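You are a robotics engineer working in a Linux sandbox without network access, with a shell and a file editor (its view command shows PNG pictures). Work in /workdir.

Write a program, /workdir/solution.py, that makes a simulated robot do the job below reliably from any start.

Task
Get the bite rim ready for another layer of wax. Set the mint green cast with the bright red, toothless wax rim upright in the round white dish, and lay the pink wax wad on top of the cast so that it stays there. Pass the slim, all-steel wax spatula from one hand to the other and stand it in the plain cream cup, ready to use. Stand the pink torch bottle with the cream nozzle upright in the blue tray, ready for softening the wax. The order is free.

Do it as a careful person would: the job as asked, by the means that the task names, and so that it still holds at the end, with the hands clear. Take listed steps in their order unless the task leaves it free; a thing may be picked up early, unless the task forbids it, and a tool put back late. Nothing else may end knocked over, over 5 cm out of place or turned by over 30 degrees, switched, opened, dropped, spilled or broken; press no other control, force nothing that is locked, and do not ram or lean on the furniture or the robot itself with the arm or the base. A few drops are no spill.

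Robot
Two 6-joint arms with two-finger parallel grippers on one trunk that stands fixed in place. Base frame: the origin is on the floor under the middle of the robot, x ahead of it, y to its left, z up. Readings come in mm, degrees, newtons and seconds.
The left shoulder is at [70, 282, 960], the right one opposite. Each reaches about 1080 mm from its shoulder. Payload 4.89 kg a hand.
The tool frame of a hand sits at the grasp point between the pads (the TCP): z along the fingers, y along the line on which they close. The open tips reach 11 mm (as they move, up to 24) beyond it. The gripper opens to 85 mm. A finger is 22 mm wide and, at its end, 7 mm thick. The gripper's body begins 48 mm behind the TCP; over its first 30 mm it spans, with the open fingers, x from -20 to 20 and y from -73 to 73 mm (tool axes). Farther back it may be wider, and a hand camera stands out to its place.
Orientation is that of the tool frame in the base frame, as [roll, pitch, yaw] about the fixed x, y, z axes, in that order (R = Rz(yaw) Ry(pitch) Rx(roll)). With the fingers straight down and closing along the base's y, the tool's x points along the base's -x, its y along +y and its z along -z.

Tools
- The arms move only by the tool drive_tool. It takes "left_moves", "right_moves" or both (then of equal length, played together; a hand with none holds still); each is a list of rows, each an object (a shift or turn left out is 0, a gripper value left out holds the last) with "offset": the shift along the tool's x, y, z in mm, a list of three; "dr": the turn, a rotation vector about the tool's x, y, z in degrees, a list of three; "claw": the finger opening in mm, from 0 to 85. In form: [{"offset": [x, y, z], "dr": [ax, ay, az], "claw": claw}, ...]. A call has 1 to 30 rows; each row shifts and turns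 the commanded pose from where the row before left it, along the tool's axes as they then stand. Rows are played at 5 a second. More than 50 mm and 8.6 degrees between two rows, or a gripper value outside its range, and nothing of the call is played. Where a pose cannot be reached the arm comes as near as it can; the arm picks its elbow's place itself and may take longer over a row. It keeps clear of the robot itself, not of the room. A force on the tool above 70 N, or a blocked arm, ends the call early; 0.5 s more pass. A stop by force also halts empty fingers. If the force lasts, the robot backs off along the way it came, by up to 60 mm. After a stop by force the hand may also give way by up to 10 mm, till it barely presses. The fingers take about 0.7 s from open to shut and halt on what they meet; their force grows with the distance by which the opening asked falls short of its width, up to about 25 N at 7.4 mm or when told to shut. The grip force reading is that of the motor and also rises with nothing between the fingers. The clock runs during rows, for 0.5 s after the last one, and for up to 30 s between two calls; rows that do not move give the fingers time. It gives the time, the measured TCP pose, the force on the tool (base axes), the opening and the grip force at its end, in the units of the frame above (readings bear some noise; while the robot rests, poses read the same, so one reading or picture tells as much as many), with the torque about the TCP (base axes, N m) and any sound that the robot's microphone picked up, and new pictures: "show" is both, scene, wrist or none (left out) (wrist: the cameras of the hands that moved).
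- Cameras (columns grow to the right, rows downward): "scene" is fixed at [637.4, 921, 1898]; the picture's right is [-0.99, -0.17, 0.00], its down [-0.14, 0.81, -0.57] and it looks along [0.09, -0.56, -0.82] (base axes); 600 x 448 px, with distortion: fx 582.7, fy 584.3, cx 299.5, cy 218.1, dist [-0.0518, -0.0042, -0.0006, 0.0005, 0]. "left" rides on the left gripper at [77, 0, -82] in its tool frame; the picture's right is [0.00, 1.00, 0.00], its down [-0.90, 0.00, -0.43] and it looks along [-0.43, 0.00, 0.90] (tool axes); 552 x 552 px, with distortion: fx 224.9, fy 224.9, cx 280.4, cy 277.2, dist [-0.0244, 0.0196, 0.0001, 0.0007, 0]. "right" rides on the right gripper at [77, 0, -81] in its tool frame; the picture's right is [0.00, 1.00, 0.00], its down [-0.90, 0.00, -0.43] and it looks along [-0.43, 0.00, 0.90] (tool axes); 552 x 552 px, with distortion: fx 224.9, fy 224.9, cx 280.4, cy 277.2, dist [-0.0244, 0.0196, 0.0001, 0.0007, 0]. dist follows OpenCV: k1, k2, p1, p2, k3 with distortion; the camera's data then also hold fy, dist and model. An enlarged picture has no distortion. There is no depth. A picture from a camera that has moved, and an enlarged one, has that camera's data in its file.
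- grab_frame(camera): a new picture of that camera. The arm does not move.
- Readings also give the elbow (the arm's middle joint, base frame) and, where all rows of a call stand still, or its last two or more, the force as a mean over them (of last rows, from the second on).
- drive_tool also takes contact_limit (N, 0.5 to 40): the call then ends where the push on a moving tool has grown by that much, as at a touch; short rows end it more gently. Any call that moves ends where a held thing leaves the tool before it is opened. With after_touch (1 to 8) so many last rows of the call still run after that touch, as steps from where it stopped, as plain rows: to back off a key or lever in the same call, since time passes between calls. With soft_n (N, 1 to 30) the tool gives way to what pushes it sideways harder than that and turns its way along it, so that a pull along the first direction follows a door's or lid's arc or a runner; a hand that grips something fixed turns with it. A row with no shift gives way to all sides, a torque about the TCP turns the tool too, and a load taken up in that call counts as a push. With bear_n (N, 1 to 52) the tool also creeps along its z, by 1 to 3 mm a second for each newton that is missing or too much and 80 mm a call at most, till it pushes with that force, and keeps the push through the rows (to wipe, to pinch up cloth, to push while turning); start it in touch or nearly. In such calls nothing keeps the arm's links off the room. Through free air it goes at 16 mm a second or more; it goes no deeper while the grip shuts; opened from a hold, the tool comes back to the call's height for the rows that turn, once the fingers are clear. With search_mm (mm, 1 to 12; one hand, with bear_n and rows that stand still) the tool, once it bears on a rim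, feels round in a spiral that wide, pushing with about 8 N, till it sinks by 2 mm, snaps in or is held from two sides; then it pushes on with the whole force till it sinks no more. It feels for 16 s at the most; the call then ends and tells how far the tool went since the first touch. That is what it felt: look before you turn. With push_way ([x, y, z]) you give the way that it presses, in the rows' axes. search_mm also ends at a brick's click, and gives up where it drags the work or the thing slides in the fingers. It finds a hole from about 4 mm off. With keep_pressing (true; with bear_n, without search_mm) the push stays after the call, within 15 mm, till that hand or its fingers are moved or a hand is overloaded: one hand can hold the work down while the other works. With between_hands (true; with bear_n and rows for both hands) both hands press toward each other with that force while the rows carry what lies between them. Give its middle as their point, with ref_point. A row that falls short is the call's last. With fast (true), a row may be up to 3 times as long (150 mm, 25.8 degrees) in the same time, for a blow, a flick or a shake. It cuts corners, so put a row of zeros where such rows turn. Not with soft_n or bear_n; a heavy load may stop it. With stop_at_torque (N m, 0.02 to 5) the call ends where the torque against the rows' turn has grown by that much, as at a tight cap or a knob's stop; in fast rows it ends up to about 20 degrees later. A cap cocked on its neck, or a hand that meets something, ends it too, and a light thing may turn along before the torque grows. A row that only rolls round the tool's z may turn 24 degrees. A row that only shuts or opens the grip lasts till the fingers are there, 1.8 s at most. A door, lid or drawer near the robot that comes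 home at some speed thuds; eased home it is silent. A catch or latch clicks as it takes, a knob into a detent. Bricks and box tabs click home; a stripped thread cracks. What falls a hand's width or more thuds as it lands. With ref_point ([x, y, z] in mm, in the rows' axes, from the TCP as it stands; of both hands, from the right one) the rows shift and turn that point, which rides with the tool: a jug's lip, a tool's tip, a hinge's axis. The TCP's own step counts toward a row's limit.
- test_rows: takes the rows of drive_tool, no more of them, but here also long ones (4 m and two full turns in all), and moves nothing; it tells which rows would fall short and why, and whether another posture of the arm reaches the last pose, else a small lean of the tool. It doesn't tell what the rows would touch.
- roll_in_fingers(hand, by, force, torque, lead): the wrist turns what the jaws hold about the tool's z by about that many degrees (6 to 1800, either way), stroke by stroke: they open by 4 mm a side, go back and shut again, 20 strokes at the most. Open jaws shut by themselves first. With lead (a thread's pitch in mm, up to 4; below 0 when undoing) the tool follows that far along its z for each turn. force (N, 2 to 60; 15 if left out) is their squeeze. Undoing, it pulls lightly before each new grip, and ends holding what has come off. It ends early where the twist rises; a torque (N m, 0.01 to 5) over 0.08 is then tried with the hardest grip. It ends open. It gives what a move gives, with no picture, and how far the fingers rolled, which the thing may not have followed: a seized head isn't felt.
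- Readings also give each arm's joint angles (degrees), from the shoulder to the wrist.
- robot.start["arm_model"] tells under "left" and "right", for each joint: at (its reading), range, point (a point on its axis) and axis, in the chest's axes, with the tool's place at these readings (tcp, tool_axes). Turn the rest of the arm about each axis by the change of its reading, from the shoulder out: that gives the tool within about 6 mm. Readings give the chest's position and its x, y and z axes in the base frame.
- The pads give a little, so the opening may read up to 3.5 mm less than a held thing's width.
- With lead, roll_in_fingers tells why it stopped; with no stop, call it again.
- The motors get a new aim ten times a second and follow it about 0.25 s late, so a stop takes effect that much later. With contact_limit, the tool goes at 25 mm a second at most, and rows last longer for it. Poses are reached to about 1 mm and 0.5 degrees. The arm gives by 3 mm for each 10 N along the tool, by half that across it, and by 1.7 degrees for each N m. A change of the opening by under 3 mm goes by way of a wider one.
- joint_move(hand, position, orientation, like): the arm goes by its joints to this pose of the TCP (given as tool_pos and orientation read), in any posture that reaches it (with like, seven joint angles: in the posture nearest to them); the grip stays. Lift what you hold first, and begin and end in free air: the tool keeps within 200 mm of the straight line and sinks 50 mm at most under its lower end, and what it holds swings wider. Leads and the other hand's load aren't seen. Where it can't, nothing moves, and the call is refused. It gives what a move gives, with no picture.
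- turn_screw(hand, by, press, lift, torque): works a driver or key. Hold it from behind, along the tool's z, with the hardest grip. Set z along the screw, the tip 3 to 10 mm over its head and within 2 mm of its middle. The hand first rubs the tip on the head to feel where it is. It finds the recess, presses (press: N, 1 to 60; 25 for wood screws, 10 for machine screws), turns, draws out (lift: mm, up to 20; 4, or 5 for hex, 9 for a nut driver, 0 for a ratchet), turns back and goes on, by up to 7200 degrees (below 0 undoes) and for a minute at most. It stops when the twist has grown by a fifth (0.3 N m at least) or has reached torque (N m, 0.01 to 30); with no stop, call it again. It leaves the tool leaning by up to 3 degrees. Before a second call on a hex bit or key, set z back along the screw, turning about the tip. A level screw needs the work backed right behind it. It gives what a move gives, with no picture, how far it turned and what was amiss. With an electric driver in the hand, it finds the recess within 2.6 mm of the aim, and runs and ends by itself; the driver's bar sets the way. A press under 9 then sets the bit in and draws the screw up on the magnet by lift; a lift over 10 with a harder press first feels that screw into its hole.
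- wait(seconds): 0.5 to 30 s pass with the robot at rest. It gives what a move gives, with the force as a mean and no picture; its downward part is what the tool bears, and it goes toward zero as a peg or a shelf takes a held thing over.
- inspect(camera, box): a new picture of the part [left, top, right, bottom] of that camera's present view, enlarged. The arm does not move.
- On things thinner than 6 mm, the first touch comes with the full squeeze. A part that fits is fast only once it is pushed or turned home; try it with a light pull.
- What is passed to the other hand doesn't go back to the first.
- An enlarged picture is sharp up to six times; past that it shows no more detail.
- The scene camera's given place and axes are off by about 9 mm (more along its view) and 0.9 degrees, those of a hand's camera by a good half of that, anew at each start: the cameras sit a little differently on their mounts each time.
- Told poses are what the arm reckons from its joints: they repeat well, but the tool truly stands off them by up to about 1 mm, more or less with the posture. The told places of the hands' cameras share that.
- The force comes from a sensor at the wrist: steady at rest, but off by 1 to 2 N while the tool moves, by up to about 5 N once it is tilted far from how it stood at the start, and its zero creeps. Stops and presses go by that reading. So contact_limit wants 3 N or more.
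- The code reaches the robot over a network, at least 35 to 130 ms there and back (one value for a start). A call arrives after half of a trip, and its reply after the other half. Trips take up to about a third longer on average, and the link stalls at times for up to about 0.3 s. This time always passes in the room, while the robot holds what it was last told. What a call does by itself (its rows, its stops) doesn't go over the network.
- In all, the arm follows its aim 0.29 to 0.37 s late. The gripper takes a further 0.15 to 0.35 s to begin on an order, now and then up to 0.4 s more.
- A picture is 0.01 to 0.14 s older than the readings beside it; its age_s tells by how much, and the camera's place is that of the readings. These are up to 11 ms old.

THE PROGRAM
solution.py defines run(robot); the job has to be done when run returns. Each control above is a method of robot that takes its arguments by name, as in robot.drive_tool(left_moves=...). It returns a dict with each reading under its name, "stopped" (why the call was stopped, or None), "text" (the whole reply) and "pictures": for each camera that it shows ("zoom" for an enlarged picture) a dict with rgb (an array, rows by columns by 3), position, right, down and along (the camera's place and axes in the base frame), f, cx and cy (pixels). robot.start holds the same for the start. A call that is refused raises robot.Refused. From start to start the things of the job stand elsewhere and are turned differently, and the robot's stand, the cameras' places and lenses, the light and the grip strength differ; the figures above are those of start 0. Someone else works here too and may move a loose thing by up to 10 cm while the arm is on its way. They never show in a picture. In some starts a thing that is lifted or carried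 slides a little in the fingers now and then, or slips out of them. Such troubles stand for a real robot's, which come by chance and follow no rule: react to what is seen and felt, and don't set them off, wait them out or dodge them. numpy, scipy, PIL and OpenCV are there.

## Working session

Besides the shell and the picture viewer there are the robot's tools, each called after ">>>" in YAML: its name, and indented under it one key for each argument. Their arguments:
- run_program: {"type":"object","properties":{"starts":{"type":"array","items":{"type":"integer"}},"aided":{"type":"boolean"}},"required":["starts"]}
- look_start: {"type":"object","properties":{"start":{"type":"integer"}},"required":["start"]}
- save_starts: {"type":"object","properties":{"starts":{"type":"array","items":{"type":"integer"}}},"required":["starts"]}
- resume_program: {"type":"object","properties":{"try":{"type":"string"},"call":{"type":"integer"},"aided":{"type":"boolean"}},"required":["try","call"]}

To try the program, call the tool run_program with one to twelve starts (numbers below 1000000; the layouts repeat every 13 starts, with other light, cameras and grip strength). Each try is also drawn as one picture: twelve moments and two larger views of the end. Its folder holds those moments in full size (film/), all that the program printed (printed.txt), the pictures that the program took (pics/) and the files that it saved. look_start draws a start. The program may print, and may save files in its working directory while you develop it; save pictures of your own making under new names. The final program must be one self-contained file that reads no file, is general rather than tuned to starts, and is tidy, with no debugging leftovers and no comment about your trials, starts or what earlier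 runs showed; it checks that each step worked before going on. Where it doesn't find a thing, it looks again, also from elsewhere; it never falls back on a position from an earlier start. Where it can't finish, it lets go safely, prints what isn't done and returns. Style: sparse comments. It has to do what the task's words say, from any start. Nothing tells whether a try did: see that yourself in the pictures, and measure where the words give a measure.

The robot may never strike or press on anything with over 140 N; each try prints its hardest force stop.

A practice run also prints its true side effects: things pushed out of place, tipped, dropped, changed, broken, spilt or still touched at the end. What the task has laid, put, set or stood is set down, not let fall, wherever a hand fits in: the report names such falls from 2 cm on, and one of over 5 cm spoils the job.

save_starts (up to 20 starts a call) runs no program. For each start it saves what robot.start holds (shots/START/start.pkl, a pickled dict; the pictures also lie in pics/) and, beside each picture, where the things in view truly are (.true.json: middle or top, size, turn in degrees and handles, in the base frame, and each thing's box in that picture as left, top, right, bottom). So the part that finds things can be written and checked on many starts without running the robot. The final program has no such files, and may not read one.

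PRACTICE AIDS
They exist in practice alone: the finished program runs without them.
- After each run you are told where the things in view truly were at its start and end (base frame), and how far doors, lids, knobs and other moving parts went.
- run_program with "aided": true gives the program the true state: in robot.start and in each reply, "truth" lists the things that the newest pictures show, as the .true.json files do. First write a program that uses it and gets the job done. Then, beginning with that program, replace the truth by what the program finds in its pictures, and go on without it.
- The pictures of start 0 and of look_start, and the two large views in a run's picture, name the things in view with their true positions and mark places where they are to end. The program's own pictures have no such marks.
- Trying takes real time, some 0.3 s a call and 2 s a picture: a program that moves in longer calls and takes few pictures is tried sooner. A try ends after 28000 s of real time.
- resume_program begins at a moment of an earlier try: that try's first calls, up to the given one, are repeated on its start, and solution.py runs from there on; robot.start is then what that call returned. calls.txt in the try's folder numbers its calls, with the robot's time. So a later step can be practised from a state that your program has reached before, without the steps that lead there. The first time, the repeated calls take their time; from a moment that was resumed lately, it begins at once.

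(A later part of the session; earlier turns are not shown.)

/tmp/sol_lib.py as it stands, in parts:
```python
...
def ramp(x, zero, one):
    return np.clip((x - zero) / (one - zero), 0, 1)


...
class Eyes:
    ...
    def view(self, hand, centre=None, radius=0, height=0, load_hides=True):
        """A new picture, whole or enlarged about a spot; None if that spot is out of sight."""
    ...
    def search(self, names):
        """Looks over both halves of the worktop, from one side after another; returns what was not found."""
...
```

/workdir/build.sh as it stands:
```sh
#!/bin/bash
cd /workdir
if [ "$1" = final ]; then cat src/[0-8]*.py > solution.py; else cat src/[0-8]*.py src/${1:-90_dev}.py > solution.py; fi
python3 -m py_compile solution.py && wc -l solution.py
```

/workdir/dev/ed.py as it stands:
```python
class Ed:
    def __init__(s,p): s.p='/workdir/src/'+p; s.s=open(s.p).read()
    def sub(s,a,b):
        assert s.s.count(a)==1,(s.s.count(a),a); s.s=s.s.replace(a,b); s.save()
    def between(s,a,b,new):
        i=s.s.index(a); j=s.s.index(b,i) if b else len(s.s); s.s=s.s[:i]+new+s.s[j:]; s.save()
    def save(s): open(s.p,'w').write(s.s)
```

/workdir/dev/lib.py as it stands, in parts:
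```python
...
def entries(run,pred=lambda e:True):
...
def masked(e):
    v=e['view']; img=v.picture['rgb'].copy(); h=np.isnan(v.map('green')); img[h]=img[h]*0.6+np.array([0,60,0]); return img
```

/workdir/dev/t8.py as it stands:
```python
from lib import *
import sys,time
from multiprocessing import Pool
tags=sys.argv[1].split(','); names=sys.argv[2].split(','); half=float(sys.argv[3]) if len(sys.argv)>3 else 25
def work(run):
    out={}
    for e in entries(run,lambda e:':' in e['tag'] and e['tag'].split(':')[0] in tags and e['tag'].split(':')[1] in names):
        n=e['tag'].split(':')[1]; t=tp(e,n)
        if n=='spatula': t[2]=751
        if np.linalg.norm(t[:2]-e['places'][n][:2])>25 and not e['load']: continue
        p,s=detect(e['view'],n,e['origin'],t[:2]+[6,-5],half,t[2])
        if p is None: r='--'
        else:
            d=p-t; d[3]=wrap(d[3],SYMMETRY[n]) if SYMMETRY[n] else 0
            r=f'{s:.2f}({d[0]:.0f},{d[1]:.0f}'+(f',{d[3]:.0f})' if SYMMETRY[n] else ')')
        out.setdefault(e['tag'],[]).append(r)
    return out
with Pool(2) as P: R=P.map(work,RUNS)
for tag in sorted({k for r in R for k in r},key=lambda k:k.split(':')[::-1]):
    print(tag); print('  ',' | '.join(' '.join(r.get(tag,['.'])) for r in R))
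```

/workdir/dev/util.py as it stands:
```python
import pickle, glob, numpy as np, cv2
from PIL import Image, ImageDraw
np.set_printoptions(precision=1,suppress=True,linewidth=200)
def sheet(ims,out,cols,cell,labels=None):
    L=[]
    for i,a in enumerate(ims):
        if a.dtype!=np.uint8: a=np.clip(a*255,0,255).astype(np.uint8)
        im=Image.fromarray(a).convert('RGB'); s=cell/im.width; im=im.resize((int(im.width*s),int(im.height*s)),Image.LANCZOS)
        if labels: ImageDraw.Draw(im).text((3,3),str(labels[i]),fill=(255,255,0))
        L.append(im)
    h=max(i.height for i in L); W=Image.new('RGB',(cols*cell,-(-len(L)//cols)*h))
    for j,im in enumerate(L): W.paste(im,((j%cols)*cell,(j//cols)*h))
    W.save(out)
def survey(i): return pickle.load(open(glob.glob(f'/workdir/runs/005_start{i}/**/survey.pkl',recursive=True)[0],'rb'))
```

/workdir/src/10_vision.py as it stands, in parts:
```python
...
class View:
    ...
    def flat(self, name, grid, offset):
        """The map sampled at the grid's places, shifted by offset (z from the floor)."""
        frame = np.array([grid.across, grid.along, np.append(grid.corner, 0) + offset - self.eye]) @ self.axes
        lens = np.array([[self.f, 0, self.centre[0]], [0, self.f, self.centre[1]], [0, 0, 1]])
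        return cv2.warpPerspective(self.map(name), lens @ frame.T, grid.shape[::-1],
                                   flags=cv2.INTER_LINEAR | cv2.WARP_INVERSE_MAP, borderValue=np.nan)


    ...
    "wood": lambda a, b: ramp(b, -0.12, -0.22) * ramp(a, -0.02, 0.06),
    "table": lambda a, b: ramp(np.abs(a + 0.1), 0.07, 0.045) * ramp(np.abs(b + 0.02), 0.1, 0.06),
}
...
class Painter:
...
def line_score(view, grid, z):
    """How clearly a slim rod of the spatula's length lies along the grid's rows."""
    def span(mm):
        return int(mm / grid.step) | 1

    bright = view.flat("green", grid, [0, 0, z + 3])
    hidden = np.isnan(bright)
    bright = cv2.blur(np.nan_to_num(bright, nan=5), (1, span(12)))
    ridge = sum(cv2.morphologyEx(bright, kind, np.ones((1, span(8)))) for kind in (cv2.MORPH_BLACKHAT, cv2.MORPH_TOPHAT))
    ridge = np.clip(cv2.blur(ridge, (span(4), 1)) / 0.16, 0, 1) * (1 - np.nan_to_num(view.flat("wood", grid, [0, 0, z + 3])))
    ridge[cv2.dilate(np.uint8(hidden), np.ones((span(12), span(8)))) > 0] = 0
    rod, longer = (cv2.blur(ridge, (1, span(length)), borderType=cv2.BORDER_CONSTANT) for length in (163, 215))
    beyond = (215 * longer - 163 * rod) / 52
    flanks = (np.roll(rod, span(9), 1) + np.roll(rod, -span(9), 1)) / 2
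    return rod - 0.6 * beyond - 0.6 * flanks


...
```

>>> run_program:
  starts: [20,21]
  aided: true

```text
start 20: the program crashed; ended at 54 s after 41 calls; force stops 0; side effects: torch is still touched; picture: runs/011_start20/film.png
truly, at the start (base frame, mm): mint cast with wax rim middle [887.0, 22.0, 766.0], turned -106.0 degrees; white plastic dish middle [632.0, -99.0, 758.0], turned -49.0 degrees; steel wax spatula middle [827.0, -226.0, 754.0], turned 94.0 degrees; instrument cup middle [792.0, 187.0, 798.0], turned -140.0 degrees; alcohol torch bottle middle [670.0, -330.0, 807.0], turned -90.0 degrees; finished tray top [588.0, 95.0, 754.0], turned 137.0 degrees; pink wax wad middle [626.0, -227.0, 760.0], turned 14.0 degrees; torch head middle [670.0, -331.0, 828.0], turned -90.0 degrees; blue job tray middle [588.0, 95.0, 765.0], turned 137.0 degrees; yellow note middle [942.0, 118.0, 1027.0], turned -90.0 degrees; beige note middle [943.0, 3.0, 1012.0], turned -90.0 degrees
truly, at the end (base frame, mm): mint cast with wax rim middle [887.0, 22.0, 766.0], turned -106.0 degrees; white plastic dish middle [632.0, -99.0, 758.0], turned -49.0 degrees; steel wax spatula middle [827.0, -226.0, 754.0], turned 94.0 degrees; instrument cup middle [792.0, 187.0, 798.0], turned -140.0 degrees; alcohol torch bottle middle [671.0, -330.0, 829.0], turned -90.0 degrees; finished tray top [588.0, 95.0, 754.0], turned 137.0 degrees; pink wax wad middle [626.0, -227.0, 760.0], turned 14.0 degrees; torch head middle [671.0, -331.0, 850.0], turned -90.0 degrees; red wax strip middle [902.0, -308.0, 753.0], turned -90.0 degrees; wick holder middle [915.0, -169.0, 777.0], turned -90.0 degrees; teal lighter middle [962.0, -296.0, 756.0],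 turned 31.0 degrees; steel spirit lamp middle [915.0, -169.0, 767.0], turned -90.0 degrees; oilcloth mat middle [884.0, -120.0, 750.0], turned -90.0 degrees; tooth case lid middle [980.0, -344.0, 780.0], turned to -0.0 degrees (shut 0.0, open 150.0); tooth case lid middle [980.0, -367.0, 780.0], turned to -0.0 degrees (shut 0.0, open 150.0); tooth case lid middle [976.0, -415.0, 811.0], turned to -0.0 degrees (shut 0.0, open 150.0)
truly, parts that move: tooth case lid turns from 0 (shut) to 150 (open) degrees: -0 at the start, -0 to -0 on the way, -0 at the end; tooth case lid turns from 0 (shut) to 150 (open) degrees: -0 at the start, -0 to -0 on the way, -0 at the end; tooth case lid turns from 0 (shut) to 150 (open) degrees: -0 at the start, -0 to -0 on the way, -0 at the end; tooth case lid turns from 0 (shut) to 150 (open) degrees: -0 at the start, -0 to -0 on the way, -0 at the end; tooth case lid turns from 0 (shut) to 150 (open) degrees: -0 at the start, -0 to -0 on the way, -0 at the end; tooth case lid turns from 0 (shut) to 150 (open) degrees: -0 at the start, -0 to -0 on the way, -0 at the end
Traceback (most recent call last):
  File "solution.py", line 1291, in run
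    try: _run(spy)
         ~~~~^^^^^
  File "solution.py", line 1205, in run
    done = {name: job.finish(name) for name in HOMES}
                  ~~~~~~~~~~^^^^^^
  File "solution.py", line 1183, in finish
    self.pick(name)
    ~~~~~~~~~^^^^^^
  File "solution.py", line 1048, in pick
    self.eyes.check_load(hand)
    ~~~~~~~~~~~~~~~~~~~~^^^^^^
  File "solution.py", line 1270, in _c
    try: _check(self,hand)
         ~~~~~~^^^^^^^^^^^
  File "solution.py", line 882, in check_load
    view = self.view(hand, place - [0, 0, 20], 45, SIZE[load.name][3] + 20, load_hides=False)
                           ~~~~~~^~~~~~~~~~~~
ValueError: operands could not be broadcast together with shapes (4,) (3,)

start 21: the program crashed; ended at 58 s after 44 calls; force stops 0; side effects: torch is still touched; picture: runs/011_start21/film.png
truly, at the start (base frame, mm): mint cast with wax rim middle [950.0, 223.0, 766.0], turned 12.0 degrees; white plastic dish middle [671.0, 110.0, 758.0], turned 92.0 degrees; steel wax spatula middle [922.0, -79.0, 754.0], turned 106.0 degrees; instrument cup middle [907.0, 458.0, 798.0], turned 71.0 degrees; alcohol torch bottle middle [770.0, -130.0, 807.0], turned -90.0 degrees; finished tray top [731.0, 428.0, 754.0], turned -74.0 degrees; pink wax wad middle [766.0, 29.0, 760.0], turned -176.0 degrees; torch head middle [770.0, -131.0, 828.0], turned -90.0 degrees; blue job tray middle [731.0, 428.0, 765.0], turned -74.0 degrees
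truly, at the end (base frame, mm): mint cast with wax rim middle [950.0, 223.0, 766.0], turned 12.0 degrees; white plastic dish middle [671.0, 110.0, 758.0], turned 92.0 degrees; steel wax spatula middle [922.0, -79.0, 754.0], turned 106.0 degrees; instrument cup middle [907.0, 458.0, 798.0], turned 71.0 degrees; alcohol torch bottle middle [771.0, -130.0, 828.0], turned -90.0 degrees; finished tray top [731.0, 428.0, 754.0], turned -74.0 degrees; pink wax wad middle [766.0, 29.0, 760.0], turned -176.0 degrees; torch head middle [771.0, -131.0, 850.0], turned -90.0 degrees; red wax strip middle [1002.0, -109.0, 753.0], turned -90.0 degrees; wick holder middle [1015.0, 31.0, 777.0], turned -90.0 degrees; steel spirit lamp middle [1015.0, 31.0, 767.0], turned -90.0 degrees; teal lighter middle [1062.0, -96.0, 756.0], turned 31.0 degrees; oilcloth mat middle [984.0, 80.0, 750.0], turned -90.0 degrees; tooth case lid middle [1080.0, -145.0, 780.0], turned to -0.0 degrees (shut 0.0, open 150.0); tooth case lid middle [1080.0, -167.0, 780.0], turned to -0.0 degrees (shut 0.0, open 150.0); tooth case middle [1080.0, -145.0, 772.0], turned -168.0 degrees
truly, parts that move: tooth case lid turns from 0 (shut) to 150 (open) degrees: -0 at the start, -0 to -0 on the way, -0 at the end; tooth case lid turns from 0 (shut) to 150 (open) degrees: -0 at the start, -0 to -0 on the way, -0 at the end; tooth case lid turns from 0 (shut) to 150 (open) degrees: -0 at the start, -0 to -0 on the way, -0 at the end; tooth case lid turns from 0 (shut) to 150 (open) degrees: -0 at the start, -0 to -0 on the way, -0 at the end
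Traceback (most recent call last):
  File "solution.py", line 1291, in run
    try: _run(spy)
         ~~~~^^^^^
  File "solution.py", line 1205, in run
    done = {name: job.finish(name) for name in HOMES}
                  ~~~~~~~~~~^^^^^^
  File "solution.py", line 1183, in finish
    self.pick(name)
    ~~~~~~~~~^^^^^^
  File "solution.py", line 1048, in pick
    self.eyes.check_load(hand)
    ~~~~~~~~~~~~~~~~~~~~^^^^^^
  File "solution.py", line 1270, in _c
    try: _check(self,hand)
         ~~~~~~^^^^^^^^^^^
  File "solution.py", line 882, in check_load
    view = self.view(hand, place - [0, 0, 20], 45, SIZE[load.name][3] + 20, load_hides=False)
                           ~~~~~~^~~~~~~~~~~~
ValueError: operands could not be broadcast together with shapes (4,) (3,)
```

```bash
cd /workdir; sed -i 's/place - \[0, 0, 20\], 45/place - [0, 0, 20, 0], 45/' src/30_looking.py; ./build.sh; for r in 20 21; do grep -E 'SEE|CAL|END' runs/011_start$r/dev.txt | cut -c1-150; done
```

```text
1293 solution.py
 CAL [-0.77, 2.61, 4.13, -0.3, 0.18, -0.28] 295
 CAL [-1.4, 3.01, 3.94, -0.17, 0.07, -0.31] 368
 SEE #21 search/best_sighting cast left 0.86 [886.6  19.4 751.  165.9] err [ 0 -3  0  2]
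 SEE #22 search/best_sighting wad left 0.00 [921.8 -43.6 751.  -24. ] err [296 183   1  52]
 SEE #23 search/best_sighting wad left 0.00 [995. -40. 751. -42.] err [369 187   1  34]
 SEE #24 search/best_sighting spatula left 0.84 [627.4 130.9 750.  136.5] err [-200  357   -1   42]
 SEE #25 search/best_sighting torch left 0.58 [888.5  78.7 751.    0. ] err [219 409   1   0]
 SEE #26 search/best_sighting dish left 1.09 [ 632.8 -101.5  750.     0. ] err [ 1 -2  0  0]
 SEE #27 search/best_sighting cup left 1.02 [791.5 185.8 751.    0. ] err [ 0 -1  1  0]
 SEE #28 search/best_sighting tray left 0.97 [589.4  92.7 750.  136.1] err [ 1 -2  0 -1]
 SEE #32 search/best_sighting wad right 0.89 [ 625.6 -227.6  750.   100.8] err [ 0 -1  0 -3]
 SEE #33 search/best_sighting torch right 0.81 [ 669.9 -330.   750.     0. ] err [0 0 0 0]
 SEE #35 finish/pick/look_again/locate torch right 0.81 [ 670.3 -330.2  750.     0. ] err [0 0 0 0]
 SEE #37 finish/pick/look_again/locate torch right 0.78 [ 669.6 -331.4  750.     0. ] err [ 0 -1  0  0]
END real 128 cpu 9 robot 54
 CAL [-1.12, -1.66, 5.05, 0.23, 0.11, 0.3] 235
 CAL [1.28, -0.43, -6.12, 0.32, -0.25, -0.29] 292
 SEE #21 search/best_sighting cast left 0.87 [952.7 223.3 751.  283.4] err [3 0 0 1]
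 SEE #22 search/best_sighting wad left 0.00 [ 995.  251.  768. -155.] err [229 222  18 -69]
 SEE #23 search/best_sighting wad left 0.00 [1052.7  203.   751.   -97.7] err [287 174   1 -12]
 SEE #24 search/best_sighting spatula left 0.80 [788.  447.3 750.  106. ] err [-134  526   -1    0]
 SEE #25 search/best_sighting torch left 0.33 [1005.   256.4  751.     0. ] err [235 386   1   0]
 SEE #26 search/best_sighting torch left 0.44 [1016.9  205.8  751.     0. ] err [247 336   1   0]
 SEE #27 search/best_sighting torch left 0.33 [985.5  73.8 751.    0. ] err [215 204   1   0]
 SEE #28 search/best_sighting dish left 1.09 [672.5 110.2 750.    0. ] err [2 0 0 0]
 SEE #29 search/best_sighting cup left 1.02 [908.2 458.5 751.    0. ] err [1 0 1 0]
 SEE #30 search/best_sighting tray left 0.99 [733.  428.2 750.  105.5] err [ 2  0  0 -1]
 SEE #34 search/best_sighting wad right 0.84 [766.4  29.5 750.   91.2] err [ 0  0  0 -3]
 SEE #35 search/best_sighting torch right 0.82 [ 769.2 -130.7  750.     0. ] err [-1 -1  0  0]
 SEE #38 finish/pick/look_again/locate torch left 0.87 [ 772.6 -130.4  750.     0. ] err [3 0 0 0]
 SEE #40 finish/pick/look_again/locate torch left 0.80 [ 770.3 -128.6  750.     0. ] err [0 1 0 0]
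END real 136 cpu 10 robot 58
```

```bash
cd /workdir/dev; python3 - <<'E'
from ed import Ed
e=Ed('10_vision.py')
e.sub('''    ridge = np.clip(cv2.blur(ridge, (span(4), 1)) / 0.16, 0, 1) * (1 - np.nan_to_num(view.flat("wood", grid, [0, 0, z + 3])))
''','''    ridge = np.clip(cv2.blur(ridge, (span(4), 1)) / 0.16, 0, 1) * np.nan_to_num(view.flat("steel", grid, [0, 0, z + 3]))
''')
e.sub('''    "table": lambda''','''    "steel": lambda a, b: ramp(b, -0.22, -0.12) * ramp(b - a, 0.22, 0.12) * ramp(a, 0.45, 0.3),
    "table": lambda''')
E
python3 t8.py own,other spatula | cut -c1-700; cd ..; ./build.sh
```

```text
other:spatula
   0.76(0,-3,1) 0.63(0,-3,2) | 0.64(2,2,2) 0.65(-2,1,-1) | 0.61(1,4,2) 0.61(1,-1,0) | 0.78(2,5,1) 0.76(2,4,0) | 0.76(-4,-3,-2) 0.75(-4,-2,-1) | 0.73(-4,-2,-2) 0.66(-4,-0,-1) | 0.80(1,3,-0) 0.78(1,3,-1) | 0.52(-0,3,2) 0.50(-0,3,0) | 0.66(1,1,0) 0.67(1,1,1) | 0.75(0,12,-2) 0.73(0,10,-2) | 0.76(4,0,2) 0.66(5,-0,2) | 0.55(3,1,2) 0.74(2,0,-0) | 0.44(3,0,-2) 0.54(2,1,0)
own:spatula
   0.71(1,-0,0) 0.65(3,1,-4) | 0.77(1,0,0) 0.76(1,-0,0) | 0.67(-0,-4,2) 0.60(-1,-5,2) | 0.79(-1,1,-1) 0.73(-2,0,-1) | 0.77(-0,-1,0) 0.74(-0,0,0) | 0.68(1,-0,-2) 0.71(0,-0,-1) | 0.74(-1,-1,0) 0.69(-0,-3,-2) | 0.64(0,2,0) 0.55(-1,0,-2) | 0.80(-0,-2,0) 0.79(1,-1,0) | 0.68(1,-2,-2) 0.69(0,-3,2) | 0.82(1,-2,2) 0.87(1,-1,-0) | 0.61(-0,-1,1) 0.53(-1,-1,-4) | 0.69(2,-2,-2) 0.64(4,-5,-2)
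1294 solution.py
```

>>> run_program:
  starts: [20,21,22]
  aided: true

```text
start 20: the program ran to its end; ended at 139 s after 135 calls; force stops 0; side effects: none; picture: runs/012_start20/film.png
truly, at the start (base frame, mm): mint cast with wax rim middle [887.0, 22.0, 766.0], turned -106.0 degrees; white plastic dish middle [632.0, -99.0, 758.0], turned -49.0 degrees; steel wax spatula middle [827.0, -226.0, 754.0], turned 94.0 degrees; instrument cup middle [792.0, 187.0, 798.0], turned -140.0 degrees; alcohol torch bottle middle [670.0, -330.0, 807.0], turned -90.0 degrees; finished tray top [588.0, 95.0, 754.0], turned 137.0 degrees; pink wax wad middle [626.0, -227.0, 760.0], turned 14.0 degrees; torch head middle [670.0, -331.0, 828.0], turned -90.0 degrees; blue job tray middle [588.0, 95.0, 765.0], turned 137.0 degrees; yellow note middle [942.0, 118.0, 1027.0], turned -90.0 degrees; beige note middle [943.0, 3.0, 1012.0], turned -90.0 degrees
truly, at the end (base frame, mm): mint cast with wax rim middle [635.0, -100.0, 769.0], turned -107.0 degrees; white plastic dish middle [631.0, -99.0, 758.0], turned -48.0 degrees; steel wax spatula middle [827.0, -226.0, 754.0], turned 94.0 degrees; instrument cup middle [792.0, 187.0, 798.0], turned -140.0 degrees; alcohol torch bottle middle [592.0, 96.0, 811.0], turned -89.0 degrees; finished tray top [588.0, 95.0, 754.0], turned 136.0 degrees; pink wax wad middle [641.0, -102.0, 778.0], turned 73.0 degrees; torch head middle [592.0, 95.0, 832.0], turned -89.0 degrees; white note middle [941.0, -287.0, 1012.0], turned -90.0 degrees; blue job tray middle [588.0, 95.0, 765.0], turned 136.0 degrees
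truly, parts that move: tooth case lid turns from 0 (shut) to 150 (open) degrees: -0 at the start, -0 to -0 on the way, -0 at the end; tooth case lid turns from 0 (shut) to 150 (open) degrees: -0 at the start, -0 to -0 on the way, -0 at the end; tooth case lid turns from 0 (shut) to 150 (open) degrees: -0 at the start, -0 to -0 on the way, -0 at the end; tooth case lid turns from 0 (shut) to 150 (open) degrees: -0 at the start, -0 to -0 on the way, -0 at the end; tooth case lid turns from 0 (shut) to 150 (open) degrees: -0 at the start, -0 to -0 on the way, -0 at the end; tooth case lid turns from 0 (shut) to 150 (open) degrees: -0 at the start, -0 to -0 on the way, -0 at the end; tooth case lid turns from 0 (shut) to 150 (open) degrees: -0 at the start, -0 to -0 on the way, -0 at the end; tooth case lid turns from 0 (shut) to 150 (open) degrees: -0 at the start, -0 to -0 on the way, -0 at the end
spatula: no hand can take the spatula where it is
spatula: no hand can take the spatula where it is
spatula: no hand can take the spatula where it is
spatula: no hand can take the spatula where it is
spatula: no hand can take the spatula where it is
spatula: no hand can take the spatula where it is
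spatula: no hand can take the spatula where it is
spatula: no hand can take the spatula where it is
not done: ['spatula']

start 21: the program ran to its end; ended at 202 s after 231 calls; force stops 0; side effects: none; picture: runs/012_start21/film.png
truly, at the start (base frame, mm): mint cast with wax rim middle [950.0, 223.0, 766.0], turned 12.0 degrees; white plastic dish middle [671.0, 110.0, 758.0], turned 92.0 degrees; steel wax spatula middle [922.0, -79.0, 754.0], turned 106.0 degrees; instrument cup middle [907.0, 458.0, 798.0], turned 71.0 degrees; alcohol torch bottle middle [770.0, -130.0, 807.0], turned -90.0 degrees; finished tray top [731.0, 428.0, 754.0], turned -74.0 degrees; pink wax wad middle [766.0, 29.0, 760.0], turned -176.0 degrees; torch head middle [770.0, -131.0, 828.0], turned -90.0 degrees; blue job tray middle [731.0, 428.0, 765.0], turned -74.0 degrees
truly, at the end (base frame, mm): mint cast with wax rim middle [669.0, 109.0, 769.0], turned 21.0 degrees; white plastic dish middle [671.0, 109.0, 758.0], turned 92.0 degrees; steel wax spatula middle [922.0, -79.0, 754.0], turned 106.0 degrees; instrument cup middle [907.0, 458.0, 798.0], turned 71.0 degrees; alcohol torch bottle middle [718.0, 433.0, 811.0], turned -83.0 degrees; finished tray top [731.0, 428.0, 754.0], turned -74.0 degrees; pink wax wad middle [668.0, 115.0, 778.0], turned -161.0 degrees; torch head middle [718.0, 432.0, 832.0], turned -83.0 degrees; blue job tray middle [731.0, 428.0, 765.0], turned -74.0 degrees
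truly, parts that move: tooth case lid turns from 0 (shut) to 150 (open) degrees: -0 at the start, -0 to -0 on the way, -0 at the end; tooth case lid turns from 0 (shut) to 150 (open) degrees: -0 at the start, -0 to -0 on the way, -0 at the end; tooth case lid turns from 0 (shut) to 150 (open) degrees: -0 at the start, -0 to -0 on the way, -0 at the end; tooth case lid turns from 0 (shut) to 150 (open) degrees: -0 at the start, -0 to -0 on the way, -0 at the end; tooth case lid turns from 0 (shut) to 150 (open) degrees: -0 at the start, -0 to -0 on the way, -0 at the end; tooth case lid turns from 0 (shut) to 150 (open) degrees: -0 at the start, -0 to -0 on the way, -0 at the end; tooth case lid turns from 0 (shut) to 150 (open) degrees: -0 at the start, -0 to -0 on the way, -0 at the end; tooth case lid turns from 0 (shut) to 150 (open) degrees: -0 at the start, -0 to -0 on the way, -0 at the end
cast: the cast slipped from the left hand
cast: the cast slipped from the left hand
cast: the cast slipped from the left hand
spatula: no hand can take the spatula where it is
spatula: no hand can take the spatula where it is
spatula: no hand can take the spatula where it is
spatula: no hand can take the spatula where it is
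spatula: no hand can take the spatula where it is
spatula: no hand can take the spatula where it is
spatula: no hand can take the spatula where it is
spatula: no hand can take the spatula where it is
not done: ['spatula']

start 22: the program ran to its end; ended at 152 s after 142 calls; force stops 0; side effects: none; picture: runs/012_start22/film.png
truly, at the start (base frame, mm): mint cast with wax rim middle [890.0, 85.0, 766.0], turned -159.0 degrees; white plastic dish middle [620.0, -134.0, 758.0], turned 123.0 degrees; steel wax spatula middle [862.0, -140.0, 754.0], turned -93.0 degrees; instrument cup middle [876.0, 240.0, 798.0], turned -16.0 degrees; alcohol torch bottle middle [720.0, -280.0, 807.0], turned -90.0 degrees; finished tray top [706.0, 186.0, 754.0], turned -46.0 degrees; pink wax wad middle [843.0, -325.0, 760.0], turned 105.0 degrees; torch head middle [720.0, -281.0, 828.0], turned -90.0 degrees; blue job tray middle [706.0, 186.0, 765.0], turned -46.0 degrees
truly, at the end (base frame, mm): mint cast with wax rim middle [620.0, -132.0, 769.0], turned -160.0 degrees; white plastic dish middle [620.0, -134.0, 758.0], turned 123.0 degrees; steel wax spatula middle [862.0, -140.0, 754.0], turned -93.0 degrees; instrument cup middle [876.0, 240.0, 798.0], turned -16.0 degrees; alcohol torch bottle middle [708.0, 186.0, 811.0], turned -90.0 degrees; finished tray top [706.0, 186.0, 754.0], turned -46.0 degrees; pink wax wad middle [622.0, -137.0, 779.0], turned 24.0 degrees; torch head middle [708.0, 185.0, 832.0], turned -90.0 degrees; blue job tray middle [706.0, 186.0, 765.0], turned -46.0 degrees
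truly, parts that move: tooth case lid turns from 0 (shut) to 150 (open) degrees: -0 at the start, -0 to -0 on the way, -0 at the end; tooth case lid turns from 0 (shut) to 150 (open) degrees: -0 at the start, -0 to -0 on the way, -0 at the end; tooth case lid turns from 0 (shut) to 150 (open) degrees: -0 at the start, -0 to -0 on the way, -0 at the end; tooth case lid turns from 0 (shut) to 150 (open) degrees: -0 at the start, -0 to -0 on the way, -0 at the end; tooth case lid turns from 0 (shut) to 150 (open) degrees: -0 at the start, -0 to -0 on the way, -0 at the end; tooth case lid turns from 0 (shut) to 150 (open) degrees: -0 at the start, -0 to -0 on the way, -0 at the end; tooth case lid turns from 0 (shut) to 150 (open) degrees: -0 at the start, -0 to -0 on the way, -0 at the end; tooth case lid turns from 0 (shut) to 150 (open) degrees: -0 at the start, -0 to -0 on the way, -0 at the end
spatula: no hand can take the spatula where it is
spatula: no hand can take the spatula where it is
spatula: no hand can take the spatula where it is
spatula: no hand can take the spatula where it is
spatula: no hand can take the spatula where it is
spatula: no hand can take the spatula where it is
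spatula: no hand can take the spatula where it is
spatula: no hand can take the spatula where it is
not done: ['spatula']
```

```bash
cd /workdir; for r in 20 21 22; do grep -E 'SEE.*spatula' runs/012_start$r/dev.txt | head -3| cut -c1-150; done; grep -vE 'search/' runs/012_start21/dev.txt | awk '/SEE.*cast/{f=1} f' | head -90 | cut -c1-250
```

```text
 SEE #24 search/best_sighting spatula left 0.94 [634.2 132.  750.  136. ] err [-193  358   -1   42]
 SEE #101 finish/in_place/find/locate spatula left 0.92 [630.7 130.5 750.  137. ] err [-196  357   -1   43]
 SEE #106 finish/in_place/find/locate spatula left 0.93 [630.7 130.5 750.  136.5] err [-196  357   -1   42]
 SEE #24 search/best_sighting spatula left 0.86 [850.6 586.4 750.   92. ] err [-71 665  -1 -14]
 SEE #157 finish/in_place/find/locate spatula left 0.00 None err 
 SEE #159 finish/in_place/find/locate/best_sighting spatula left 0.38 [1049.6  495.1  751.    -0.5] err [128 574   0  74]
 SEE #24 search/best_sighting spatula left 0.87 [750.5 227.8 750.  134. ] err [-111  368   -1   47]
 SEE #108 finish/in_place/find/locate spatula left 0.81 [751.2 225.  750.  134. ] err [-111  365   -1   47]
 SEE #113 finish/in_place/find/locate spatula left 0.81 [744.  233.4 750.  135. ] err [-118  373   -1   48]
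 SEE #57 finish/pick/look_again/locate cast left 0.88 [952.5 222.7 751.  282.4] err [2 0 0 0]
  #58 t80.4 left n6 [936.3 218.5 818.9] [-180.    20.2 -167.7] F [ 0.2 -0.1 -0.5] open 85.3 0.1 
 SEE #59 finish/pick/look_again/locate cast left 0.88 [952.3 223.  751.  282.2] err [2 0 0 0]
  #60 t81.7 left n2 [936.7 219.7 814.1] [ 180.    19.5 -167.7] F [-0.2  0.  -0.1] open 85.3 0.0 
  #61 t84.0 left n6 [948.5 222.  783.8] [ 180.    20.2 -167.7] F [ 0.   0.5 -0.2] open 85.3 0.1 
  #62 t86.4 left n2 [948.5 222.  784.1] [ 180.    20.2 -167.7] F [-0.2  0.   0.1] open 58.3 42.1 
  #63 t88.4 left n4 [948.7 221.8 807.9] [-179.9   20.3 -167.7] F [-0.4  0.4  1.8] open 0.0 27.5 stopped in row 4 (left hand): the held thing left the tool; the commanded pose is now the measured one
      truth mint cast with wax rim [950. 223. 766.] -> [946. 244. 766.] 13.0 0
PRINT cast: the cast slipped from the left hand
  #67 t90.3 left n2 [948.6 221.6 806.8] [-179.9   20.3 -167.7] F [-0.1 -0.2 -0.3] open 36.0 0.1 
  #68 t91.8 left n4 [930.5 217.5 858.5] [-179.9   20.3 -167.7] F [-0.1  0.  -0.5] open 36.0 0.0 
 SEE #68 finish/in_place/find/locate dish left 0.00 None err 
 SEE #69 finish/in_place/find/locate dish right 1.07 [670.5 110.5 750.    0. ] err [0 0 0 0]
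 SEE #70 finish/in_place/find/locate cast left 0.88 [947.2 241.  751.  285.6] err [2 0 0 0]
  #71 t94.1 left n3 [929.8 236.7 869.9] [-179.9   10.  -164.4] F [0.  0.  0.2] open 85.3 0.0 
 SEE #72 finish/pick/look_again/locate cast left 0.88 [947.9 240.7 751.  285.4] err [ 3  0  0 -1]
  #73 t96.0 left n5 [939.4 238.6 819.6] [-179.9   10.  -164.4] F [-0.1  0.1  0.1] open 85.3 0.0 
 SEE #74 finish/pick/look_again/locate cast left 0.88 [947.5 240.5 751.  285.2] err [ 3 -1  0 -1]
  #75 t97.3 left n2 [939.8 238.  815.1] [-179.9   10.  -164.9] F [-0.6  0.1  0.3] open 85.3 0.1 
  #76 t99.6 left n6 [945.4 240.  781.5] [-179.9   10.  -164.9] F [0.1 0.2 0.1] open 85.3 0.0 
  #77 t102.0 left n2 [945.3 239.9 781.9] [-180.     9.9 -165. ] F [-0.2  0.5 -0.2] open 59.7 42.6 
  #78 t103.5 left n4 [945.5 239.9 803.1] [-180.     9.9 -165. ] F [ 0.   0.2 -1.3] open 59.7 42.5 
      truth mint cast with wax rim [945. 240. 766.] -> [945. 240. 788.] 16.0 0
 LOAD #79 cast slid 0.0 err [ 2  0  0 -1]
  #80 t105.8 left n12 [812.4 175.6 815.1] [ 179.8   10.  -162.4] F [0.2 0.  0.2] open 28.7 2.0 stopped in row 8 (left hand): the held thing left the tool; the commanded pose is now the measured one
      truth mint cast with wax rim [945. 240. 788.] -> [834. 184. 766.] 18.0 1
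PRINT cast: the cast slipped from the left hand
  #84 t107.7 left n2 [813.2 175.6 815.4] [ 179.8   10.4 -162.2] F [0.3 0.  0. ] open 38.9 0.0 
  #85 t109.2 left n4 [803.6 172.6 869.7] [ 179.8   10.4 -162.2] F [ 0.1  0.  -0.6] open 38.9 0.1 
 SEE #85 finish/in_place/find/locate dish left 0.00 None err 
 SEE #86 finish/in_place/find/locate dish right 1.08 [671. 111. 750.   0.] err [0 1 0 0]
 SEE #87 finish/in_place/find/locate cast left 0.87 [836.3 184.1 750.  288.3] err [2 0 0 0]
  #88 t111.5 left n3 [836.8 184.2 869.3] [-179.9   -0.1 -161.9] F [-0.2  0.  -0.2] open 85.3 0.0 
 SEE #89 finish/pick/look_again/locate cast left 0.88 [836.6 184.6 750.  289. ] err [3 1 0 1]
  #90 t113.4 left n5 [836.3 184.4 817.2] [-179.9    0.  -160.9] F [0.2 0.1 0.5] open 85.3 0.1 
 SEE #91 finish/pick/look_again/locate cast left 0.87 [836.4 184.3 750.  288.3] err [2 0 0 0]
  #92 t114.7 left n2 [836.5 184.5 813.1] [-179.9    0.  -162. ] F [ 0.2 -0.1  0.3] open 85.3 0.1 
  #93 t116.9 left n6 [836.5 184.1 779.6] [ 179.9    0.2 -161.6] F [0.1 0.1 0.4] open 85.3 0.0 
  #94 t118.6 left n2 [836.7 184.2 780.2] [ 179.7    0.1 -161.6] F [0.3 0.2 2.7] open 59.2 42.3 
  #95 t120.2 left n4 [836.1 184.1 801.3] [ 179.8    0.2 -161.6] F [-0.1  0.1 -1. ] open 58.9 40.6 
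      truth mint cast with wax rim [834. 184. 766.] -> [833. 183. 785.] 18.0 1
 LOAD #96 cast slid 0.0 err [3 1 3 0]
  #97 t122.5 left n7 [705.6 123.8 822.6] [-180.     0.1 -160.1] F [ 0.1  0.4 -0.2] open 0.0 31.9 stopped in row 7 (left hand): the held thing left the tool; the commanded pose is now the measured one
      truth mint cast with wax rim [833. 183. 785.] -> [809. 177. 765.] 18.0 0
PRINT cast: the cast slipped from the left hand
  #101 t124.2 left n2 [706.  123.7 823.1] [-180.     0.1 -160.1] F [0. 0. 0.] open 36.0 0.0 
  #102 t125.8 left n4 [705.1 123.7 877.9] [-179.9    0.1 -160.1] F [-0.2  0.1 -0.2] open 36.0 0.0 
 SEE #103 finish/in_place/find/locate dish left 1.09 [672.5 110.  750.    0. ] err [2 0 0 0]
 SEE #104 finish/in_place/find/locate cast left 0.00 None err 
 SEE #106 finish/in_place/find/locate/best_sighting cast left 0.85 [811.5 178.1 750.  288.5] err [2 1 0 1]
  #107 t128.2 left n6 [812.2 178.5 869.8] [-179.9    0.1 -161.1] F [ 0.  -0.4  0.1] open 85.3 0.0 
 SEE #108 finish/pick/look_again/locate cast left 0.89 [811.6 178.  750.  288.9] err [3 1 0 1]
  #109 t130.3 left n6 [810.8 178.2 817.8] [-179.9    0.1 -161.1] F [ 0.  -0.1  0.2] open 85.3 0.0 
 SEE #110 finish/pick/look_again/locate cast left 0.87 [811.4 177.6 750.  287.9] err [2 1 0 0]
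  #111 t131.6 left n2 [811.7 177.6 812.9] [ 179.7   -0.2 -162.1] F [ 0.1  0.1 -0.1] open 85.3 0.1 
  #112 t133.9 left n6 [811.8 177.5 779.7] [-180.     0.1 -162.6] F [0.1 0.1 0. ] open 85.3 0.2 
  #113 t136.2 left n2 [811.7 177.7 780.1] [-179.8    0.1 -162.6] F [-0.2  0.6  2.9] open 59.7 42.2 
  #114 t137.8 left n4 [811.5 177.8 801.5] [-179.9    0.1 -162.6] F [ 0.2 -0.2 -1.4] open 59.7 42.2 
      truth mint cast with wax rim [809. 177. 766.] -> [808. 177. 787.] 18.0 0
 LOAD #115 cast slid 0.0 err [ 4  1  1 -1]
  #116 t140.2 left n7 [700.8 119.5 823. ] [ 179.8    0.2 -159.7] F [ 0.3  0.5 -0.7] open 59.7 42.3 
      truth mint cast with wax rim [808. 177. 787.] -> [698. 118. 809.] 21.0 1
 LOAD #117 cast slid 0.0 err [ 3  2  1 -1]
 SEE #118 finish/put/look_again/locate dish left 1.08 [672.2 110.  750.    0. ] err [1 0 0 0]
  #119 t141.9 left n4 [672.4 110.2 823.4] [-179.8    0.  -160.3] F [ 0.3  0.5 -0.6] open 59.7 42.4 
      truth mint cast with wax rim [698. 118. 809.] -> [669. 109. 809.] 20.0 0
  #120 t143.9 left n5 [672.2 109.8 795.1] [ 179.8    0.3 -159.8] F [ 0.2 -0.1 -0.5] open 59.7 42.5 
      truth mint cast with wax rim [669. 109. 809.] -> [669. 109. 781.] 21.0 1
  #121 t146.1 left n13 [672.3 109.7 784.1] [ 179.9    0.3 -159.7] F [0.1 0.2 0.6] open 59.7 41.4 stopped in row 8 (left hand): the force on the tool changed by as much as was asked; the commanded pose now li
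      truth mint cast with wax rim [669. 109. 781.] -> [669. 109. 770.] 21.0 1
 RELEASE cast early 0.8
  #122 t147.6 left n2 [672.3 109.7 784.1] [ 179.9    0.3 -159.7] F [0.1 0.1 0.1] open 70.5 0.0 
  #123 t149.3 left n5 [671.7 109.9 819. ] [ 179.9    0.3 -159.7] F [-0.1  0.  -0.4] open 70.5 0.0 
  #124 t150.6 left n3 [671.8 109.8 873.8] [ 179.9    0.3 -159.7] F [-0.1  0.   0. ] open 85.3 0.1 
 SEE #125 finish/in_place/find/locate dish left 1.07 [672.5 109.8 750.    0. ] err [2 0 0 0]
 SEE #126 finish/in_place/find/locate cast left 0.87 [671.6 109.  754.  290.1] err [ 3  0  0 -1]
  #127 t154.4 left n14 [766.2  28.8 870.5] [179.8  -0.1 -90.8] F [0.  0.2 0.3] open 50.5 0.0 
 SEE #128 finish/pick/look_again/locate wad left 0.92 [768.   29.1 750.   88.9] err [ 2  0  0 -5]
  #129 t156.3 left n5 [767.5  29.2 818.5] [179.8  -0.1 -90.8] F [-0.2 -0.1 -0.1] open 50.5 0.0 
 SEE #130 finish/pick/look_again/locate wad left 0.90 [768.3  28.5 750.   91.5] err [ 2  0  0 -3]
  #131 t157.5 left n2 [769.5  28.3 815.3] [-179.5    0.1  -88.8] F [-0.1 -0.1  0. ] open 50.5 0.0 
  #132 t159.8 left n6 [767.6  28.3 780.5] [179.8  -0.1 -88.3] F [ 0.1 -0.2  0. ] open 50.5 0.0 
  #133 t161.6 left n2 [767.7  28.3 780.5] [179.8  -0.1 -88.3] F [ 0.  -0.1  0.1] open 24.4 42.8 
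  #134 t163.1 left n4 [767.7  28.3 802.6] [179.8  -0.1 -88.3] F [ 0.1  0.1 -0.5] open 24.4 42.8 
      truth pink wax wad [767.  29. 761.] -> [767.  29. 782.] -175.0 4
 LOAD #135 wad slid 0.0 err [ 1 -1  1 -3]
  #136 t166.5 left n12 [651.2 157.6 842.2] [179.9  -0.2 -70.1] F [0.6 0.2 0.1] open 24.4 42.3 
      truth pink wax wad [767.  29. 783.] -> [650. 158. 822.] -157.0 4
 LOAD #137 wad slid 0.0 err [ 1 -1  1 -3]
 SEE #138 finish/put/look_again/locate cast left 0.88 [673.2 108.7 754.  290.8] err [4 0 0 0]
```

```bash
cd /workdir/dev; cat > show2.py <<'E'
from lib import *
import sys,re
# show2.py out cols cell run:n,n,.. | run:/regex/
out,cols,cell=sys.argv[1],int(sys.argv[2]),int(sys.argv[3]); ims=[];L=[]
for a in sys.argv[4:]:
    if a=='m': continue
    run,sel=a.split(':',1)
    pred=(lambda e:re.search(sel[1:-1],e['tag'])) if sel[0]=='/' else (lambda e:str(e['n']) in sel.split(','))
    for r in sorted(glob.glob('/workdir/runs/'+run)):
      for e in entries(r,pred):
        ims.append(masked(e) if 'm' in sys.argv[4:] else e['picture']['rgb']); L.append(f"{r.split('start')[-1]} #{e['n']} {e['side'][0]} {e['tag'][-28:]}")
sheet(ims,'/workdir/pics/'+out+'.png',cols,cell,L)
E
python3 show2.py a 4 380 012_start20:20,24,25,31 012_start21:20,24,27,33 012_start22:20,24,25,31
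```

```text
(no output)
```

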